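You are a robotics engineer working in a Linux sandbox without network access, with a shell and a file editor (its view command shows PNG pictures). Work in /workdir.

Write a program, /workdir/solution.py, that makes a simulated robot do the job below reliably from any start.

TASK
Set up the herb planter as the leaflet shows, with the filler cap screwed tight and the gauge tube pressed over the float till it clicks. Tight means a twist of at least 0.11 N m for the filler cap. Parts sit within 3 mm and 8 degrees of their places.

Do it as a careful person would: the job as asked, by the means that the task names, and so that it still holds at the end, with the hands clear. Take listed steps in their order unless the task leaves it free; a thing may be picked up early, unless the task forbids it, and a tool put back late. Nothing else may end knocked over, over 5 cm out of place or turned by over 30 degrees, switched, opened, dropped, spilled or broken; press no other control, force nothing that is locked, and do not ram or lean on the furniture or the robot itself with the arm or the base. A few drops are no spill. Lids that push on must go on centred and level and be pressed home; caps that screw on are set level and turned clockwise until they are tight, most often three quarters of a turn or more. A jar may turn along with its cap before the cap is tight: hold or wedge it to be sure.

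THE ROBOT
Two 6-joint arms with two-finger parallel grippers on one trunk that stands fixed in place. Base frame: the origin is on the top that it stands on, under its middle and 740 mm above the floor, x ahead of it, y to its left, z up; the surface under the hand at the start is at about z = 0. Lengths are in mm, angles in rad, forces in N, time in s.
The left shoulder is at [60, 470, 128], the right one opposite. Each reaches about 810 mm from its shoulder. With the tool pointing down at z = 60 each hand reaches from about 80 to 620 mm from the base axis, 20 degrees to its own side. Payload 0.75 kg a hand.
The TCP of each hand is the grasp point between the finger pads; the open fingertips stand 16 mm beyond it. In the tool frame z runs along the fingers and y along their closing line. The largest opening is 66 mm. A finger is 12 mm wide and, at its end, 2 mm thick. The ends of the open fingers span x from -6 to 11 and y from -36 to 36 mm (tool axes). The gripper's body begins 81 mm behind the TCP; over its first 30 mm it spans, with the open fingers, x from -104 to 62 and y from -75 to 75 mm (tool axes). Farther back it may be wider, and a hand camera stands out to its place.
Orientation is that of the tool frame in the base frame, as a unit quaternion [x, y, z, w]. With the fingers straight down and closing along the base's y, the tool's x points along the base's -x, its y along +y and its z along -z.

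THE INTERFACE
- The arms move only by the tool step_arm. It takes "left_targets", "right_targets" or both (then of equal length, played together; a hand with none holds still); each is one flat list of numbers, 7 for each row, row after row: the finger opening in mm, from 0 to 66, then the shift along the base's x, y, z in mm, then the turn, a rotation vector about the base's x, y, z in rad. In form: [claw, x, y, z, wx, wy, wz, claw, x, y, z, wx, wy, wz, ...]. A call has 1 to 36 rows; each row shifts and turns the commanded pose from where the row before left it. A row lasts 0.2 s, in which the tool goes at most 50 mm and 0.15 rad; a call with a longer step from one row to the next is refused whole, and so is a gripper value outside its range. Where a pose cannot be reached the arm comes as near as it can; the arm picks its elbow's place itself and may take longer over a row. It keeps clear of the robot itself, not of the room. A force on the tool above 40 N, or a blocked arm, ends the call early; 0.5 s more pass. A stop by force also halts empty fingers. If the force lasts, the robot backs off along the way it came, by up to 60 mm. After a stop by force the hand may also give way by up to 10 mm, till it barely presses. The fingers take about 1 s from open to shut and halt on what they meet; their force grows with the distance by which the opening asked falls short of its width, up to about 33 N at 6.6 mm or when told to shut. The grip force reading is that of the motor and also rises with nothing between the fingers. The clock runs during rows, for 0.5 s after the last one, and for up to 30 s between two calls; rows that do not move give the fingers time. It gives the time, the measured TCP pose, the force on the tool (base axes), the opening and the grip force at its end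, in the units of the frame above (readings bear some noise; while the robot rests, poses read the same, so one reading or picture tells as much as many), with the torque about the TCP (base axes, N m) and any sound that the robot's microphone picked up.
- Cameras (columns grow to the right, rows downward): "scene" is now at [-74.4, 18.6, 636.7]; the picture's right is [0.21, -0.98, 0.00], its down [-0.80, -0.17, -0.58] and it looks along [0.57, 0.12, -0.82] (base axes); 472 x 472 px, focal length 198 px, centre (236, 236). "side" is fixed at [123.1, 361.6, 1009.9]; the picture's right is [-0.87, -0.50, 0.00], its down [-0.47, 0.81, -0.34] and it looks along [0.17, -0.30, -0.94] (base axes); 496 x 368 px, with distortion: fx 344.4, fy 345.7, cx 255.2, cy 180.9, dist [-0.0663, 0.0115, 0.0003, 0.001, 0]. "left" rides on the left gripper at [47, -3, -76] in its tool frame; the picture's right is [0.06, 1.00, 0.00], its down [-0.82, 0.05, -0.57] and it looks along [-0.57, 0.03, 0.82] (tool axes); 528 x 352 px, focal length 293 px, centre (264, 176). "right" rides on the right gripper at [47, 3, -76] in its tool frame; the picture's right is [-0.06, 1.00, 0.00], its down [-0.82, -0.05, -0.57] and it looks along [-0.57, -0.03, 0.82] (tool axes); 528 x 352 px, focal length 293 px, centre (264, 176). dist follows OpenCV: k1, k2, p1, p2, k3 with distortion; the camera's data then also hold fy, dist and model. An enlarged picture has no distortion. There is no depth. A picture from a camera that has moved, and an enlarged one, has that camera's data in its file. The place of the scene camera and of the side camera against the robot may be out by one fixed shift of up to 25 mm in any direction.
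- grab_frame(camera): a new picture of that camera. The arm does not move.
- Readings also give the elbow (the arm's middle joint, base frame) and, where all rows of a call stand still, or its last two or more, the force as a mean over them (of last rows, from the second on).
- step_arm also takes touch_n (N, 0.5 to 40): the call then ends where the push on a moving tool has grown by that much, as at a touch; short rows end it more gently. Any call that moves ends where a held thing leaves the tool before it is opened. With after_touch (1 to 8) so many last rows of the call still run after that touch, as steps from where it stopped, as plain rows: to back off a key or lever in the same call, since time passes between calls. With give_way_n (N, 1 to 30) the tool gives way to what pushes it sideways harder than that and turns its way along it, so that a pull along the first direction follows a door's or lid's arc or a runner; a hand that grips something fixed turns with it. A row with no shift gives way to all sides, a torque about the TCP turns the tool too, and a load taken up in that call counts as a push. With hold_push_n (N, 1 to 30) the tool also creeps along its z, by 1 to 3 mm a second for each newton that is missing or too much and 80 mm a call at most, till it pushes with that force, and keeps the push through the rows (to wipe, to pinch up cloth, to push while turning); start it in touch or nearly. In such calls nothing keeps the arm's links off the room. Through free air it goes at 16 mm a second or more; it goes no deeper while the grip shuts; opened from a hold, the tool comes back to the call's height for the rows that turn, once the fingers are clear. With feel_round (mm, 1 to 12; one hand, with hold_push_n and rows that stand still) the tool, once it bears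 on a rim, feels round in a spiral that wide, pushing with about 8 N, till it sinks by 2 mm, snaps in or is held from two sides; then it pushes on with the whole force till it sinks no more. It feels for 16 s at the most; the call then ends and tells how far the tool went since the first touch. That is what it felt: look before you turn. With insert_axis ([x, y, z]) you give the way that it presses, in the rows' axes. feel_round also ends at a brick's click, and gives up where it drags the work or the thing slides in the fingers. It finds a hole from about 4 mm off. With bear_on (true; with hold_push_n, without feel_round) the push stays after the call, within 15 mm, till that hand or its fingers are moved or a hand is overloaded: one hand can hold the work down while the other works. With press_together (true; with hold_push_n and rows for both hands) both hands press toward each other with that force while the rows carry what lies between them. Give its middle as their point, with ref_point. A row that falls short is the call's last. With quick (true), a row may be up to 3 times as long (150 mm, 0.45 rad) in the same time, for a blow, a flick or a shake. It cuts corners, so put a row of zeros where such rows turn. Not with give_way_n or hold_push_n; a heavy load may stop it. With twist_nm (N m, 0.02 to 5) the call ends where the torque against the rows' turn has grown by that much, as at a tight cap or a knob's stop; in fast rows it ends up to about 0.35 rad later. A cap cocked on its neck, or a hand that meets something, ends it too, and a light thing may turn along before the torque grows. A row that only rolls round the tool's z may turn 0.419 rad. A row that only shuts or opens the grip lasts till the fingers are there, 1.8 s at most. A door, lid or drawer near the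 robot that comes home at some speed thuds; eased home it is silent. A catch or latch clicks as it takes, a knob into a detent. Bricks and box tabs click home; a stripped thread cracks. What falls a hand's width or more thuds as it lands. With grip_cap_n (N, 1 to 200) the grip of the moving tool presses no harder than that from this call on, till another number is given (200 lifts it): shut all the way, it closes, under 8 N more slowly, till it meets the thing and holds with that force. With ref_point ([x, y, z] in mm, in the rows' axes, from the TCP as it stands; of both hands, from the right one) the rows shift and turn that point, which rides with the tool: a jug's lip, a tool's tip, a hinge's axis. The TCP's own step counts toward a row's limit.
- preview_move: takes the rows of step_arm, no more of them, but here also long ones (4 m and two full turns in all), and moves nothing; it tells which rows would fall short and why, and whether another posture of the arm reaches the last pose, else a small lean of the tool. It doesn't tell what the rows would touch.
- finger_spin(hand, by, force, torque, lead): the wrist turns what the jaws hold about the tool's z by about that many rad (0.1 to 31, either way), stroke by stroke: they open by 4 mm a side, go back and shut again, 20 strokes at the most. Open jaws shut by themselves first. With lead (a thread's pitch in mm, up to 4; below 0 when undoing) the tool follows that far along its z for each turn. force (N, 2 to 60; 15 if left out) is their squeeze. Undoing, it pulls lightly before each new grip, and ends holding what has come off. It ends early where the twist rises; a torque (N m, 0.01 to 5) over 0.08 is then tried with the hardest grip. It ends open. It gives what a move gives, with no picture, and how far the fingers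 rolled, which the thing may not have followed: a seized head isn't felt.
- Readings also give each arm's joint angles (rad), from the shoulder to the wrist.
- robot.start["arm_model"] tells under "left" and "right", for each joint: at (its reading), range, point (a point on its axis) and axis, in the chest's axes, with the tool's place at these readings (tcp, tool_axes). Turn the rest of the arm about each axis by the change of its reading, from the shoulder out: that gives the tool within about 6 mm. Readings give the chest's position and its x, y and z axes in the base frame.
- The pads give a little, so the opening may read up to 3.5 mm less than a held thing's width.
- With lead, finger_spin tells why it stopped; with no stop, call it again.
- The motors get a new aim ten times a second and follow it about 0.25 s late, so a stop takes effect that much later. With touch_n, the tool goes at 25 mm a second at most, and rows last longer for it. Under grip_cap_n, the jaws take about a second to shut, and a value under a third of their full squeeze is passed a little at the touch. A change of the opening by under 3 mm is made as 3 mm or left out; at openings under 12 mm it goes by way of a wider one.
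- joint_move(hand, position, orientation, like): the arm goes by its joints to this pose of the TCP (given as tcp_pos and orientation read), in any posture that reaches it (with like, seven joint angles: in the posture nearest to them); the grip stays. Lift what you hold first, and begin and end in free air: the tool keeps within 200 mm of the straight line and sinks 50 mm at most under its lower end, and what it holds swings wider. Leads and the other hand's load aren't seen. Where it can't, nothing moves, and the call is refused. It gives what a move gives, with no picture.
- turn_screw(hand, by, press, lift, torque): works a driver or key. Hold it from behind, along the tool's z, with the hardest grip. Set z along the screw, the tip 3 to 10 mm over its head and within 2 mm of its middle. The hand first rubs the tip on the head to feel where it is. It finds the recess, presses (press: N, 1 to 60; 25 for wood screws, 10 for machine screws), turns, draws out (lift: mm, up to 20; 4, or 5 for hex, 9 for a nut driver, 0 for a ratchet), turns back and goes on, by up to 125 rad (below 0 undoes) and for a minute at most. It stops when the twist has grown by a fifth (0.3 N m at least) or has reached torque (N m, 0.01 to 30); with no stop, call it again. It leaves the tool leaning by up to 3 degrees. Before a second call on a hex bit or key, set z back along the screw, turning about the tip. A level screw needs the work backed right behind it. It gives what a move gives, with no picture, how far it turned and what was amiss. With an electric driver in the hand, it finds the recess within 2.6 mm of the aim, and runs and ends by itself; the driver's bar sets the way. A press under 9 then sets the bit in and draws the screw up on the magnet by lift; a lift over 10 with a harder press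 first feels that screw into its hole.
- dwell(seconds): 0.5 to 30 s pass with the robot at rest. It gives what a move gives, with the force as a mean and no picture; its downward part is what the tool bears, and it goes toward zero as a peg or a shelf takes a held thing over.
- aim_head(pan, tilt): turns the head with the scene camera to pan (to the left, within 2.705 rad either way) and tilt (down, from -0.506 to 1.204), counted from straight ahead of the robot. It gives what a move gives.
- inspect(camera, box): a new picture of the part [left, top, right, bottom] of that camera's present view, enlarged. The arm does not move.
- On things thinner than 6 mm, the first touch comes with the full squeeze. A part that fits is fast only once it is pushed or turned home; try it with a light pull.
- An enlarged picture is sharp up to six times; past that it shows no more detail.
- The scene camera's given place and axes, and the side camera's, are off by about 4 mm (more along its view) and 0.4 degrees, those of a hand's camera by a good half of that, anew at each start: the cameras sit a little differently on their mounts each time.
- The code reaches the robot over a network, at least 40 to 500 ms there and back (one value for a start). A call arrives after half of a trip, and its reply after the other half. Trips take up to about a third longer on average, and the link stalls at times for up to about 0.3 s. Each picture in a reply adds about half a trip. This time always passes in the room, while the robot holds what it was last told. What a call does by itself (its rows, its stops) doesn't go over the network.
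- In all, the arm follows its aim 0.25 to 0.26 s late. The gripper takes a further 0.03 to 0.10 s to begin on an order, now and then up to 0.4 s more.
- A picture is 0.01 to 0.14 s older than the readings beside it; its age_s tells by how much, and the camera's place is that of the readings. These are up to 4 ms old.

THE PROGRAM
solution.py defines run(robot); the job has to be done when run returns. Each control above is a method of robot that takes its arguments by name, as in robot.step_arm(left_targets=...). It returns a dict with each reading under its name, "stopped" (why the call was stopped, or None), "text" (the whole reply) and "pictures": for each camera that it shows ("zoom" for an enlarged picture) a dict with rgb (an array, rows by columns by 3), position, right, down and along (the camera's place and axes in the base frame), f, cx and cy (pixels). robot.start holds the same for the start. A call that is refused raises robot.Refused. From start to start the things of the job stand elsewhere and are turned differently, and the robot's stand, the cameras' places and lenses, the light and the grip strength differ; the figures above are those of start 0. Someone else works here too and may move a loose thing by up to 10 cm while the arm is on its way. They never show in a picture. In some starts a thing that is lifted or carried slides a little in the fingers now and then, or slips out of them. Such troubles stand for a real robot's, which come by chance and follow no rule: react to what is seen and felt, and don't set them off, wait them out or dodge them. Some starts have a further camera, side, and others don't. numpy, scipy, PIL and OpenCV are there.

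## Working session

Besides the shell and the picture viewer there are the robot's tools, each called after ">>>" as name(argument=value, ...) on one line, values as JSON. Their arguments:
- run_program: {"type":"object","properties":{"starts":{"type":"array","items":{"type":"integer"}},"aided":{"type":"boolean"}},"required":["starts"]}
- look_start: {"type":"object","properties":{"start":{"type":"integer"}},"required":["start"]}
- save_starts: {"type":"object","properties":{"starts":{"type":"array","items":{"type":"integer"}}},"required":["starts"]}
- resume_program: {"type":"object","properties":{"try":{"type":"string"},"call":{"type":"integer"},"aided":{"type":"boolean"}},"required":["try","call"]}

Start 0 reads:
time_s: 0.0
left_tcp_pos: [345.1, 70.9, 233.0]
left_orientation: [0.002, 1.0, 0.007, -0.004]
left_wrist_force: [0.6, 0.9, 0.7]
left_moment: [0.01, 0.01, 0.03]
left_width: 65.9
left_grip_force: 0.1
left_joint angles: [0.949, 0.534, 0.0, 0.778, 0.0, 1.845, 0.942]
left_elbow: [179.1, 303.9, 355.9]
right_tcp_pos: [346.8, -319.7, 298.3]
right_orientation: [0.0, 1.0, -0.004, -0.005]
right_wrist_force: [0.3, 0.3, 0.5]
right_moment: [0.0, -0.02, -0.02]
right_width: 65.9
right_grip_force: 0.1
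right_joint angles: [0.483, -0.086, 0.0, 1.435, -0.002, 1.806, 0.482]
right_elbow: [90.0, -454.0, 432.0]
chest position: [0.2, -0.1, 127.9]
chest axes: [[1.0, 0.0, 0.0], [0.0, 1.0, 0.0], [0.0, 0.0, 1.0]]
head pan, tilt: [0.215, 0.953]
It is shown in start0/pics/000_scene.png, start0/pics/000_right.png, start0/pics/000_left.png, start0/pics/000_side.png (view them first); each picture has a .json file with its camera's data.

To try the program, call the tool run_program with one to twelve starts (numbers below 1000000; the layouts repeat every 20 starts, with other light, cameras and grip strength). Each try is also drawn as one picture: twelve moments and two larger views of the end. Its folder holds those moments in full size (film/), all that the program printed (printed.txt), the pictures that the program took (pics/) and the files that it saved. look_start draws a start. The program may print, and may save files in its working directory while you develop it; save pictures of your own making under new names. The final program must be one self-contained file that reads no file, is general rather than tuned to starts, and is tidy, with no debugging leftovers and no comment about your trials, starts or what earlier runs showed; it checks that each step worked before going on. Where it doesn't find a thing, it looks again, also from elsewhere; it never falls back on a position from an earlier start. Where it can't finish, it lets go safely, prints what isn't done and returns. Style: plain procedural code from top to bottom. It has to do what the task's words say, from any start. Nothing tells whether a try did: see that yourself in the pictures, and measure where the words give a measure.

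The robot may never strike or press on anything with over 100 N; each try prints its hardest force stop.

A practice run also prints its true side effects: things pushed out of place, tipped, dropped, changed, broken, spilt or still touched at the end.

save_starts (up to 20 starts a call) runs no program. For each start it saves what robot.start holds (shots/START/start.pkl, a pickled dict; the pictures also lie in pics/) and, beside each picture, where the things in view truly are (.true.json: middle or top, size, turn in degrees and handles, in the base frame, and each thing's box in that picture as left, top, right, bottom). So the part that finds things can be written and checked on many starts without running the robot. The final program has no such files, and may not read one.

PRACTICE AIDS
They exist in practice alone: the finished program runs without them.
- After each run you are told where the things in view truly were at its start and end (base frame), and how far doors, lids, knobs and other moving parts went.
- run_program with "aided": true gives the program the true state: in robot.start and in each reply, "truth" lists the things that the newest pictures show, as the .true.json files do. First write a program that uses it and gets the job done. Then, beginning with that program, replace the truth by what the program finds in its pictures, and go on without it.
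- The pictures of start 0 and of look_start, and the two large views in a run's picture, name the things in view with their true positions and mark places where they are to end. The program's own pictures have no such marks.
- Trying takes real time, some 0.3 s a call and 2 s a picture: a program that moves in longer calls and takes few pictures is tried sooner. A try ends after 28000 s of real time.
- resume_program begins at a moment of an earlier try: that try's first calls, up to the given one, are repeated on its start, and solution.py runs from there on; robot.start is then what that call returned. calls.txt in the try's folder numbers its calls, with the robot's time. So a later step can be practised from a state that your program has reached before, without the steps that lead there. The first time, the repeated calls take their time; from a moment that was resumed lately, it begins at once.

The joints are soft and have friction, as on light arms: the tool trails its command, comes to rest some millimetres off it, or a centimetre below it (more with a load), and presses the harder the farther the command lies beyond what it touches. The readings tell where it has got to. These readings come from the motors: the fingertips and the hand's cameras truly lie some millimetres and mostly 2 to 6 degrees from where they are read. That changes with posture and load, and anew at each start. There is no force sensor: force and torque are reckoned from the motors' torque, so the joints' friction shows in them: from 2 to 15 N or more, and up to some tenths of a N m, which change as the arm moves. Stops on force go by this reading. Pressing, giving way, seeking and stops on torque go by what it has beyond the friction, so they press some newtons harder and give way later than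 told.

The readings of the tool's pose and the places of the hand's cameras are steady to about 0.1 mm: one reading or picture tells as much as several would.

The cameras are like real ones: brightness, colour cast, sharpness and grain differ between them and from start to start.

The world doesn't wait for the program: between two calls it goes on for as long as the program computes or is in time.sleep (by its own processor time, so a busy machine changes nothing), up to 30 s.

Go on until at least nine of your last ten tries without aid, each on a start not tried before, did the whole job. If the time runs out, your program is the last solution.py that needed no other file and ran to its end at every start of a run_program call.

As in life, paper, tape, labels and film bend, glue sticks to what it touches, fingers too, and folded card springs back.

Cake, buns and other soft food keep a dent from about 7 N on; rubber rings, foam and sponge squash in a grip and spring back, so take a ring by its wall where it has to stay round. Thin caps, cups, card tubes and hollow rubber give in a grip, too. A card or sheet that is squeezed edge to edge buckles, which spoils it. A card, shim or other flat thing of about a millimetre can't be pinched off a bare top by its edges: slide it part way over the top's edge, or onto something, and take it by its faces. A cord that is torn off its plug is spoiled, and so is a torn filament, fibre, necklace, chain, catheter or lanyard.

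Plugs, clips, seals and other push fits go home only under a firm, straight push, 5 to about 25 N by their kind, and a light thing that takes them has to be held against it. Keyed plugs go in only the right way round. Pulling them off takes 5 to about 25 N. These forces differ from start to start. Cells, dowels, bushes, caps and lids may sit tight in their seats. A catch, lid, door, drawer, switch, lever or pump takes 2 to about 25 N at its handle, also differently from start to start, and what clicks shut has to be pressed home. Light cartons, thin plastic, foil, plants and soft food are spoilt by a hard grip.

```bash
cd /workdir; ls -laR . | head -60; cat start0/pics/*.json; nproc; free -g; python3 -c "import cv2, scipy, numpy; print(cv2.__version__, scipy.__version__, numpy.__version__)"; pip list 2>/dev/null
```

```text
.:
total 16
drwxr-xr-x  4 agent agent 4096 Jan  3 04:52 .
drwxr-xr-x 22 root  root  4096 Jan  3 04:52 ..
drwxr-xr-x  2 agent agent 4096 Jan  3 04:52 pics
drwxr-xr-x  3 agent agent 4096 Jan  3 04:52 start0

./pics:
total 8
drwxr-xr-x 2 agent agent 4096 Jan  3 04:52 .
drwxr-xr-x 4 agent agent 4096 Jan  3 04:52 ..

./start0:
total 12
drwxr-xr-x 3 agent agent 4096 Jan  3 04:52 .
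drwxr-xr-x 4 agent agent 4096 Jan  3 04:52 ..
drwxr-xr-x 2 agent agent 4096 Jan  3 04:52 pics

./start0/pics:
total 1224
drwxr-xr-x 2 agent agent   4096 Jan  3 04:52 .
drwxr-xr-x 3 agent agent   4096 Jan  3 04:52 ..
-rw-r--r-- 1 agent agent    194 Jan  1  1970 000_left.json
-rw-r--r-- 1 agent agent 232513 Jan  1  1970 000_left.png
-rw-r--r-- 1 agent agent    198 Jan  1  1970 000_right.json
-rw-r--r-- 1 agent agent 249008 Jan  1  1970 000_right.png
-rw-r--r-- 1 agent agent    192 Jan  1  1970 000_scene.json
-rw-r--r-- 1 agent agent 428542 Jan  1  1970 000_scene.png
-rw-r--r-- 1 agent agent    273 Jan  1  1970 000_side.json
-rw-r--r-- 1 agent agent 313174 Jan  1  1970 000_side.png
{"position": [300.7, 66.7, 309.8], "right": [-0.0533, 0.9985, 0.0137], "down": [0.8222, 0.0362, 0.5679], "along": [0.5667, 0.0415, -0.8229], "f": 292.6, "cx": 264.0, "cy": 176.0, "age_s": 0.053}{"position": [301.6, -316.5, 373.9], "right": [0.0591, 0.9982, -0.0084], "down": [0.8227, -0.0439, 0.5668], "along": [0.5654, -0.0405, -0.8238], "f": 292.6, "cx": 264.0, "cy": 176.0, "age_s": 0.031}{"position": [-74.4, 18.6, 636.7], "right": [0.2122, -0.9772, 0.0], "down": [-0.7968, -0.173, -0.579], "along": [0.5658, 0.1229, -0.8154], "f": 197.8, "cx": 236.0, "cy": 236.0, "age_s": 0.055}{"position": [123.1, 361.6, 1009.9], "right": [-0.8669, -0.4985, 0.0], "down": [-0.4684, 0.8145, -0.3422], "along": [0.1706, -0.2966, -0.9396], "f": 344.4, "cx": 255.2, "cy": 180.9, "fy": 345.7, "dist": [-0.0663, 0.0115, 0.0003, 0.001, 0], "model": "radial", "age_s": 0.07}2
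               total        used        free      shared  buff/cache   available
Mem:               3           0           3           0           0           3
Swap:              0           0           0
4.12.0 1.16.1 2.3.5
```

View /workdir/start0/pics/000_scene.png

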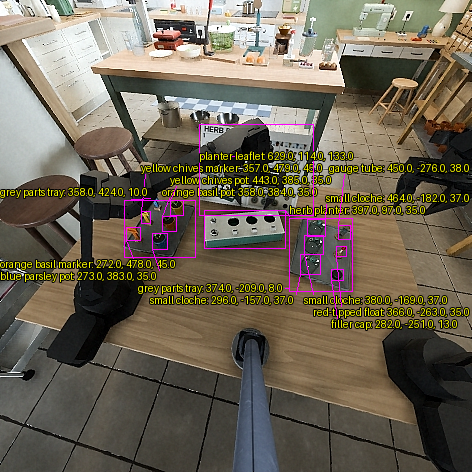

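View /workdir/start0/pics/000_right.png

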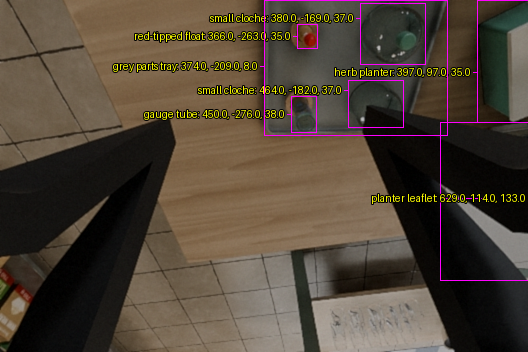

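View /workdir/start0/pics/000_left.png

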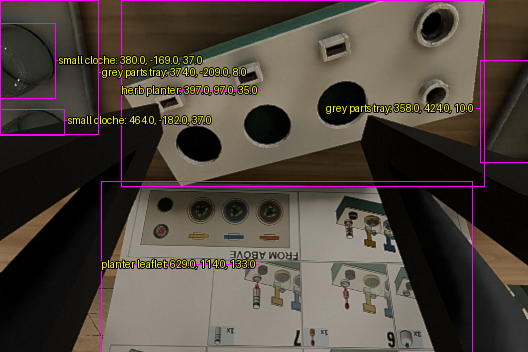

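View /workdir/start0/pics/000_side.png

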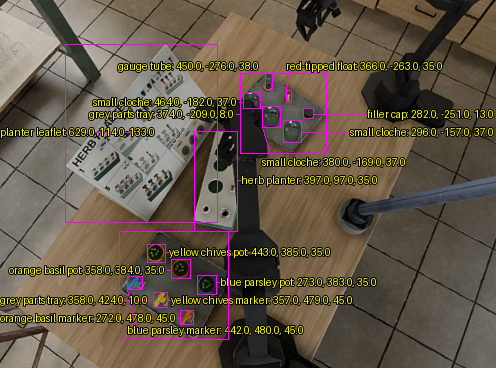

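>>> save_starts(starts=[0,1,2,3,4,5,6,7])

```text
shots/0: start.pkl, pics/000_scene.true.json, pics/000_right.true.json, pics/000_left.true.json, pics/000_side.true.json
shots/1: start.pkl, pics/000_scene.true.json, pics/000_right.true.json, pics/000_left.true.json, pics/000_side.true.json
shots/2: start.pkl, pics/000_scene.true.json, pics/000_right.true.json, pics/000_left.true.json, pics/000_side.true.json
shots/3: start.pkl, pics/000_scene.true.json, pics/000_right.true.json, pics/000_left.true.json, pics/000_side.true.json
shots/4: start.pkl, pics/000_scene.true.json, pics/000_right.true.json, pics/000_left.true.json, pics/000_side.true.json
shots/5: start.pkl, pics/000_scene.true.json, pics/000_right.true.json, pics/000_left.true.json, pics/000_side.true.json
shots/6: start.pkl, pics/000_scene.true.json, pics/000_right.true.json, pics/000_left.true.json, pics/000_side.true.json
shots/7: start.pkl, pics/000_scene.true.json, pics/000_right.true.json, pics/000_left.true.json, pics/000_side.true.json
```

```bash
cd /workdir; ls -R shots/0; cat shots/0/pics/000_scene.true.json; python3 -c "
import pickle
s=pickle.load(open('shots/0/start.pkl','rb'))
for k,v in s.items():
    if k!='pictures': print(k,':',v)
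for k,v in s['pictures'].items(): print(k,{a:(b if a!='rgb' else b.shape) for a,b in v.items()})
"
```

```text
shots/0:
pics
start.pkl

shots/0/pics:
000_left.json
000_left.png
000_left.true.json
000_right.json
000_right.png
000_right.true.json
000_scene.json
000_scene.png
000_scene.true.json
000_side.json
000_side.png
000_side.true.json
{"time_s": 0.0, "things": [{"name": "herb planter", "centre": [397.0, 97.0, 35.0], "size": [290.0, 112.0, 70.0], "yaw": 109.0, "tilt": 0, "foot_top_z": [0.0, 70.0], "box": [204, 210, 285, 248]}, {"name": "orange basil pot", "centre": [358.0, 384.0, 35.0], "size": [49.0, 49.0, 60.0], "yaw": -90.0, "tilt": 0, "foot_top_z": [5.0, 65.0], "box": [162, 216, 176, 231]}, {"name": "orange basil marker", "centre": [272.0, 478.0, 45.0], "size": [38.0, 6.0, 80.0], "yaw": -90.0, "tilt": 0, "foot_top_z": [5.0, 85.0], "box": [126, 227, 140, 240]}, {"name": "small cloche", "centre": [464.0, -182.0, 37.0], "size": [57.0, 57.0, 64.0], "yaw": -98.0, "tilt": 0, "foot_top_z": [5.0, 69.0], "box": [307, 219, 325, 236]}, {"name": "blue parsley pot", "centre": [273.0, 383.0, 35.0], "size": [49.0, 49.0, 60.0], "yaw": -90.0, "tilt": 0, "foot_top_z": [5.0, 65.0], "box": [152, 233, 167, 249]}, {"name": "blue parsley marker", "centre": [442.0, 480.0, 45.0], "size": [38.0, 6.0, 80.0], "yaw": -90.0, "tilt": 0, "foot_top_z": [5.0, 85.0]}, {"name": "small cloche", "centre": [380.0, -169.0, 37.0], "size": [57.0, 57.0, 64.0], "yaw": -98.0, "tilt": 0, "foot_top_z": [5.0, 69.0], "box": [304, 235, 323, 254]}, {"name": "yellow chives pot", "centre": [443.0, 385.0, 35.0], "size": [49.0, 49.0, 60.0], "yaw": -90.0, "tilt": 0, "foot_top_z": [5.0, 65.0], "box": [170, 200, 183, 215]}, {"name": "yellow chives marker", "centre": [357.0, 479.0, 45.0], "size": [38.0, 6.0, 80.0], "yaw":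 -90.0, "tilt": 0, "foot_top_z": [5.0, 85.0], "box": [141, 211, 150, 223]}, {"name": "small cloche", "centre": [296.0, -157.0, 37.0], "size": [57.0, 57.0, 64.0], "yaw": -98.0, "tilt": 0, "foot_top_z": [5.0, 69.0], "box": [300, 254, 320, 274]}, {"name": "red-tipped float", "centre": [366.0, -263.0, 35.0], "size": [16.0, 16.0, 59.0], "yaw": -98.0, "tilt": 0, "foot_top_z": [5.0, 64.0], "box": [336, 246, 346, 256]}, {"name": "gauge tube", "centre": [450.0, -276.0, 38.0], "size": [22.0, 22.0, 66.0], "yaw": -98.0, "tilt": 0, "foot_top_z": [5.0, 71.0], "box": [338, 225, 350, 239]}, {"name": "filler cap", "centre": [282.0, -251.0, 13.0], "size": [32.0, 32.0, 16.0], "yaw": -98.0, "tilt": 0, "foot_top_z": [5.0, 22.0], "box": [331, 269, 343, 280]}, {"name": "grey parts tray", "centre": [374.0, -209.0, 8.0], "size": [200.0, 260.0, 15.0], "yaw": -98.0, "tilt": 0, "foot_top_z": [0.0, 15.0], "box": [289, 218, 352, 291]}, {"name": "planter leaflet", "centre": [629.0, 114.0, 133.0], "size": [420.0, 193.0, 265.0], "yaw": -90.0, "tilt": 0, "foot_top_z": [0.0, 265.0], "box": [199, 124, 313, 215]}, {"name": "grey parts tray", "centre": [358.0, 424.0, 10.0], "size": [200.0, 260.0, 19.0], "yaw": -90.0, "tilt": 0, "foot_top_z": [0.0, 19.0], "box": [124, 200, 195, 257]}]}stopped : None
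text : time_s: 0.0
left_tcp_pos: [345.1, 70.9, 233.0]
left_orientation: [0.002, 1.0, 0.007, -0.004]
left_wrist_force: [0.6, 0.9, 0.7]
left_moment: [0.01, 0.01, 0.03]
left_width: 65.9
left_grip_force: 0.1
left_joint angles: [0.949, 0.534, 0.0, 0.778, 0.0, 1.845, 0.942]
left_elbow: [179.1, 303.9, 355.9]
right_tcp_pos: [346.8, -319.7, 298.3]
right_orientation: [0.0, 1.0, -0.004, -0.005]
right_wrist_force: [0.3, 0.3, 0.5]
right_moment: [0.0, -0.02, -0.02]
right_width: 65.9
right_grip_force: 0.1
right_joint angles: [0.483, -0.086, 0.0, 1.435, -0.002, 1.806, 0.482]
right_elbow: [90.0, -454.0, 432.0]
chest position: [0.2, -0.1, 127.9]
chest axes: [[1.0, 0.0, 0.0], [0.0, 1.0, 0.0], [0.0, 0.0, 1.0]]
head pan, tilt: [0.215, 0.953]
time_s : 0.0
left_tcp_pos : [345.1, 70.9, 233.0]
left_orientation : [0.002, 1.0, 0.007, -0.004]
left_wrist_force : [0.6, 0.9, 0.7]
left_moment : [0.01, 0.01, 0.03]
left_width : 65.9
left_grip_force : 0.1
left_joint angles : [0.949, 0.534, 0.0, 0.778, 0.0, 1.845, 0.942]
left_elbow : [179.1, 303.9, 355.9]
right_tcp_pos : [346.8, -319.7, 298.3]
right_orientation : [0.0, 1.0, -0.004, -0.005]
right_wrist_force : [0.3, 0.3, 0.5]
right_moment : [0.0, -0.02, -0.02]
right_width : 65.9
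right_grip_force : 0.1
right_joint angles : [0.483, -0.086, 0.0, 1.435, -0.002, 1.806, 0.482]
right_elbow : [90.0, -454.0, 432.0]
chest position : [0.2, -0.1, 127.9]
chest axes : [[1.0, 0.0, 0.0], [0.0, 1.0, 0.0], [0.0, 0.0, 1.0]]
head pan, tilt : [0.215, 0.953]
arm_model : {'left': {'at': [0.94998, 0.53355, 0.00017, 0.77911, 0.0007, 1.84569, 0.94318], 'range': [[-3.05433, 3.05433], [-1.81514, 1.22173], [0.0, 0.0], [0.03491, 3.10669], [-3.05433, 3.05433], [-1.8326, 2.19911], [-3.05433, 3.05433]], 'point': [[60.0, 470.0, -48.0], [60.0, 470.0, 0.0], [60.0, 470.0, 0.0], [178.6, 304.2, 228.1], [291.1, 146.9, 279.1], [347.3, 68.3, 304.6], [346.2, 69.7, 199.9]], 'axis': [[0.0, 0.0, -1.0], [0.8134, 0.5817, 0.0], [0.0, 0.0, 0.0], [0.8134, 0.5817, 0.0], [-0.5625, 0.7864, -0.2553], [0.8135, 0.5816, -0.0007], [0.0103, -0.0132, 0.9999]], 'slides': [False, False, False, False, False, False, False], 'tcp': [345.3, 70.9, 104.9], 'tool_axes': [[-0.9999, 0.0061, 0.0096], [0.0062, 0.9999, 0.0132], [-0.0095, 0.0132, -0.9999]]}, 'right': {'at': [0.48363, -0.08482, 0.0, 1.43414, -0.00175, 1.80624, 0.48154], 'range': [[-3.05433, 3.05433], [-1.81514, 1.22173], [0.0, 0.0], [0.03491, 3.10669], [-3.05433, 3.05433], [-1.8326, 2.19911], [-3.05433, 3.05433]], 'point': [[60.0, -470.0, -48.0], [60.0, -470.0, 0.0], [60.0, -470.0, 0.0], [90.0, -454.2, 304.0], [262.8, -363.5, 348.0], [349.1, -318.2, 369.9], [347.9, -319.0, 265.2]], 'axis': [[0.0, 0.0, 1.0], [-0.4649, 0.8854, 0.0], [0.0, 0.0, 0.0], [-0.4649, 0.8854, 0.0], [0.8637, 0.4536, 0.2198], [-0.4646, 0.8855, -0.0016], [-0.0116, -0.0079, -0.9999]], 'slides': [False, False, False, False, False, False, False], 'tcp': [346.9, -319.8, 170.2], 'tool_axes': [[-0.9999, -0.0009, 0.0108], [-0.001, 1.0, -0.0079], [-0.0108, -0.0079, -0.9999]]}}
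scene {'position': array([-74.4,  18.6, 636.7]), 'right': array([ 0.2122, -0.9772,  0.    ]), 'down': array([-0.7968, -0.173 , -0.579 ]), 'along': array([ 0.5658,  0.1229, -0.8154]), 'f': 197.8, 'cx': 236.0, 'cy': 236.0, 'age_s': 0.055, 'rgb': (472, 472, 3)}
right {'position': array([ 301.6, -316.5,  373.9]), 'right': array([ 0.0591,  0.9982, -0.0084]), 'down': array([ 0.8227, -0.0439,  0.5668]), 'along': array([ 0.5654, -0.0405, -0.8238]), 'f': 292.6, 'cx': 264.0, 'cy': 176.0, 'age_s': 0.031, 'rgb': (352, 528, 3)}
left {'position': array([300.7,  66.7, 309.8]), 'right': array([-0.0533,  0.9985,  0.0137]), 'down': array([0.8222, 0.0362, 0.5679]), 'along': array([ 0.5667,  0.0415, -0.8229]), 'f': 292.6, 'cx': 264.0, 'cy': 176.0, 'age_s': 0.053, 'rgb': (352, 528, 3)}
side {'position': array([ 123.1,  361.6, 1009.9]), 'right': array([-0.8669, -0.4985,  0.    ]), 'down': array([-0.4684,  0.8145, -0.3422]), 'along': array([ 0.1706, -0.2966, -0.9396]), 'f': 344.4, 'cx': 255.2, 'cy': 180.9, 'fy': 345.7, 'dist': array([-0.0663,  0.0115,  0.0003,  0.001 ,  0.    ]), 'model': 'radial', 'age_s': 0.07, 'rgb': (368, 496, 3)}
```

>>> look_start(start=1)

```text
time_s: 0.0
left_tcp_pos: [341.8, 83.9, 232.1]
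left_orientation: [0.004, 1.0, 0.007, -0.005]
left_wrist_force: [0.6, 0.8, 0.1]
left_moment: [0.02, -0.03, 0.01]
left_width: 65.9
left_grip_force: 0.0
left_joint angles: [0.941, 0.466, 0.0, 0.894, 0.0, 1.799, 0.932]
left_elbow: [171.2, 317.9, 369.0]
right_tcp_pos: [353.3, -221.1, 233.0]
right_orientation: [-0.002, 1.0, -0.005, -0.007]
right_wrist_force: [0.0, -0.3, 0.4]
right_moment: [-0.01, 0.02, 0.02]
right_width: 65.9
right_grip_force: 0.0
right_joint angles: [0.703, 0.098, 0.0, 1.435, 0.002, 1.628, 0.698]
right_elbow: [127.2, -413.0, 420.9]
chest position: [-0.1, -0.1, 127.9]
chest axes: [[1.0, 0.0, 0.0], [0.0, 1.0, 0.0], [0.0, 0.0, 1.0]]
head pan, tilt: [0.215, 0.934]
pictures: runs/002_start1/pics/000_scene.png, runs/002_start1/pics/000_right.png, runs/002_start1/pics/000_left.png, runs/002_start1/pics/000_side.png
```

>>> save_starts(starts=[8,9,10,11,12,13,14,15,16,17,18,19])

```text
shots/8: start.pkl, pics/000_scene.true.json, pics/000_right.true.json, pics/000_left.true.json, pics/000_side.true.json
shots/9: start.pkl, pics/000_scene.true.json, pics/000_right.true.json, pics/000_left.true.json, pics/000_side.true.json
shots/10: start.pkl, pics/000_scene.true.json, pics/000_right.true.json, pics/000_left.true.json, pics/000_side.true.json
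shots/11: start.pkl, pics/000_scene.true.json, pics/000_right.true.json, pics/000_left.true.json, pics/000_side.true.json
shots/12: start.pkl, pics/000_scene.true.json, pics/000_right.true.json, pics/000_left.true.json, pics/000_side.true.json
shots/13: start.pkl, pics/000_scene.true.json, pics/000_right.true.json, pics/000_left.true.json, pics/000_side.true.json
shots/14: start.pkl, pics/000_scene.true.json, pics/000_right.true.json, pics/000_left.true.json, pics/000_side.true.json
shots/15: start.pkl, pics/000_scene.true.json, pics/000_right.true.json, pics/000_left.true.json, pics/000_side.true.json
shots/16: start.pkl, pics/000_scene.true.json, pics/000_right.true.json, pics/000_left.true.json, pics/000_side.true.json
shots/17: start.pkl, pics/000_scene.true.json, pics/000_right.true.json, pics/000_left.true.json, pics/000_side.true.json
shots/18: start.pkl, pics/000_scene.true.json, pics/000_right.true.json, pics/000_left.true.json, pics/000_side.true.json
shots/19: start.pkl, pics/000_scene.true.json, pics/000_right.true.json, pics/000_left.true.json, pics/000_side.true.json
```

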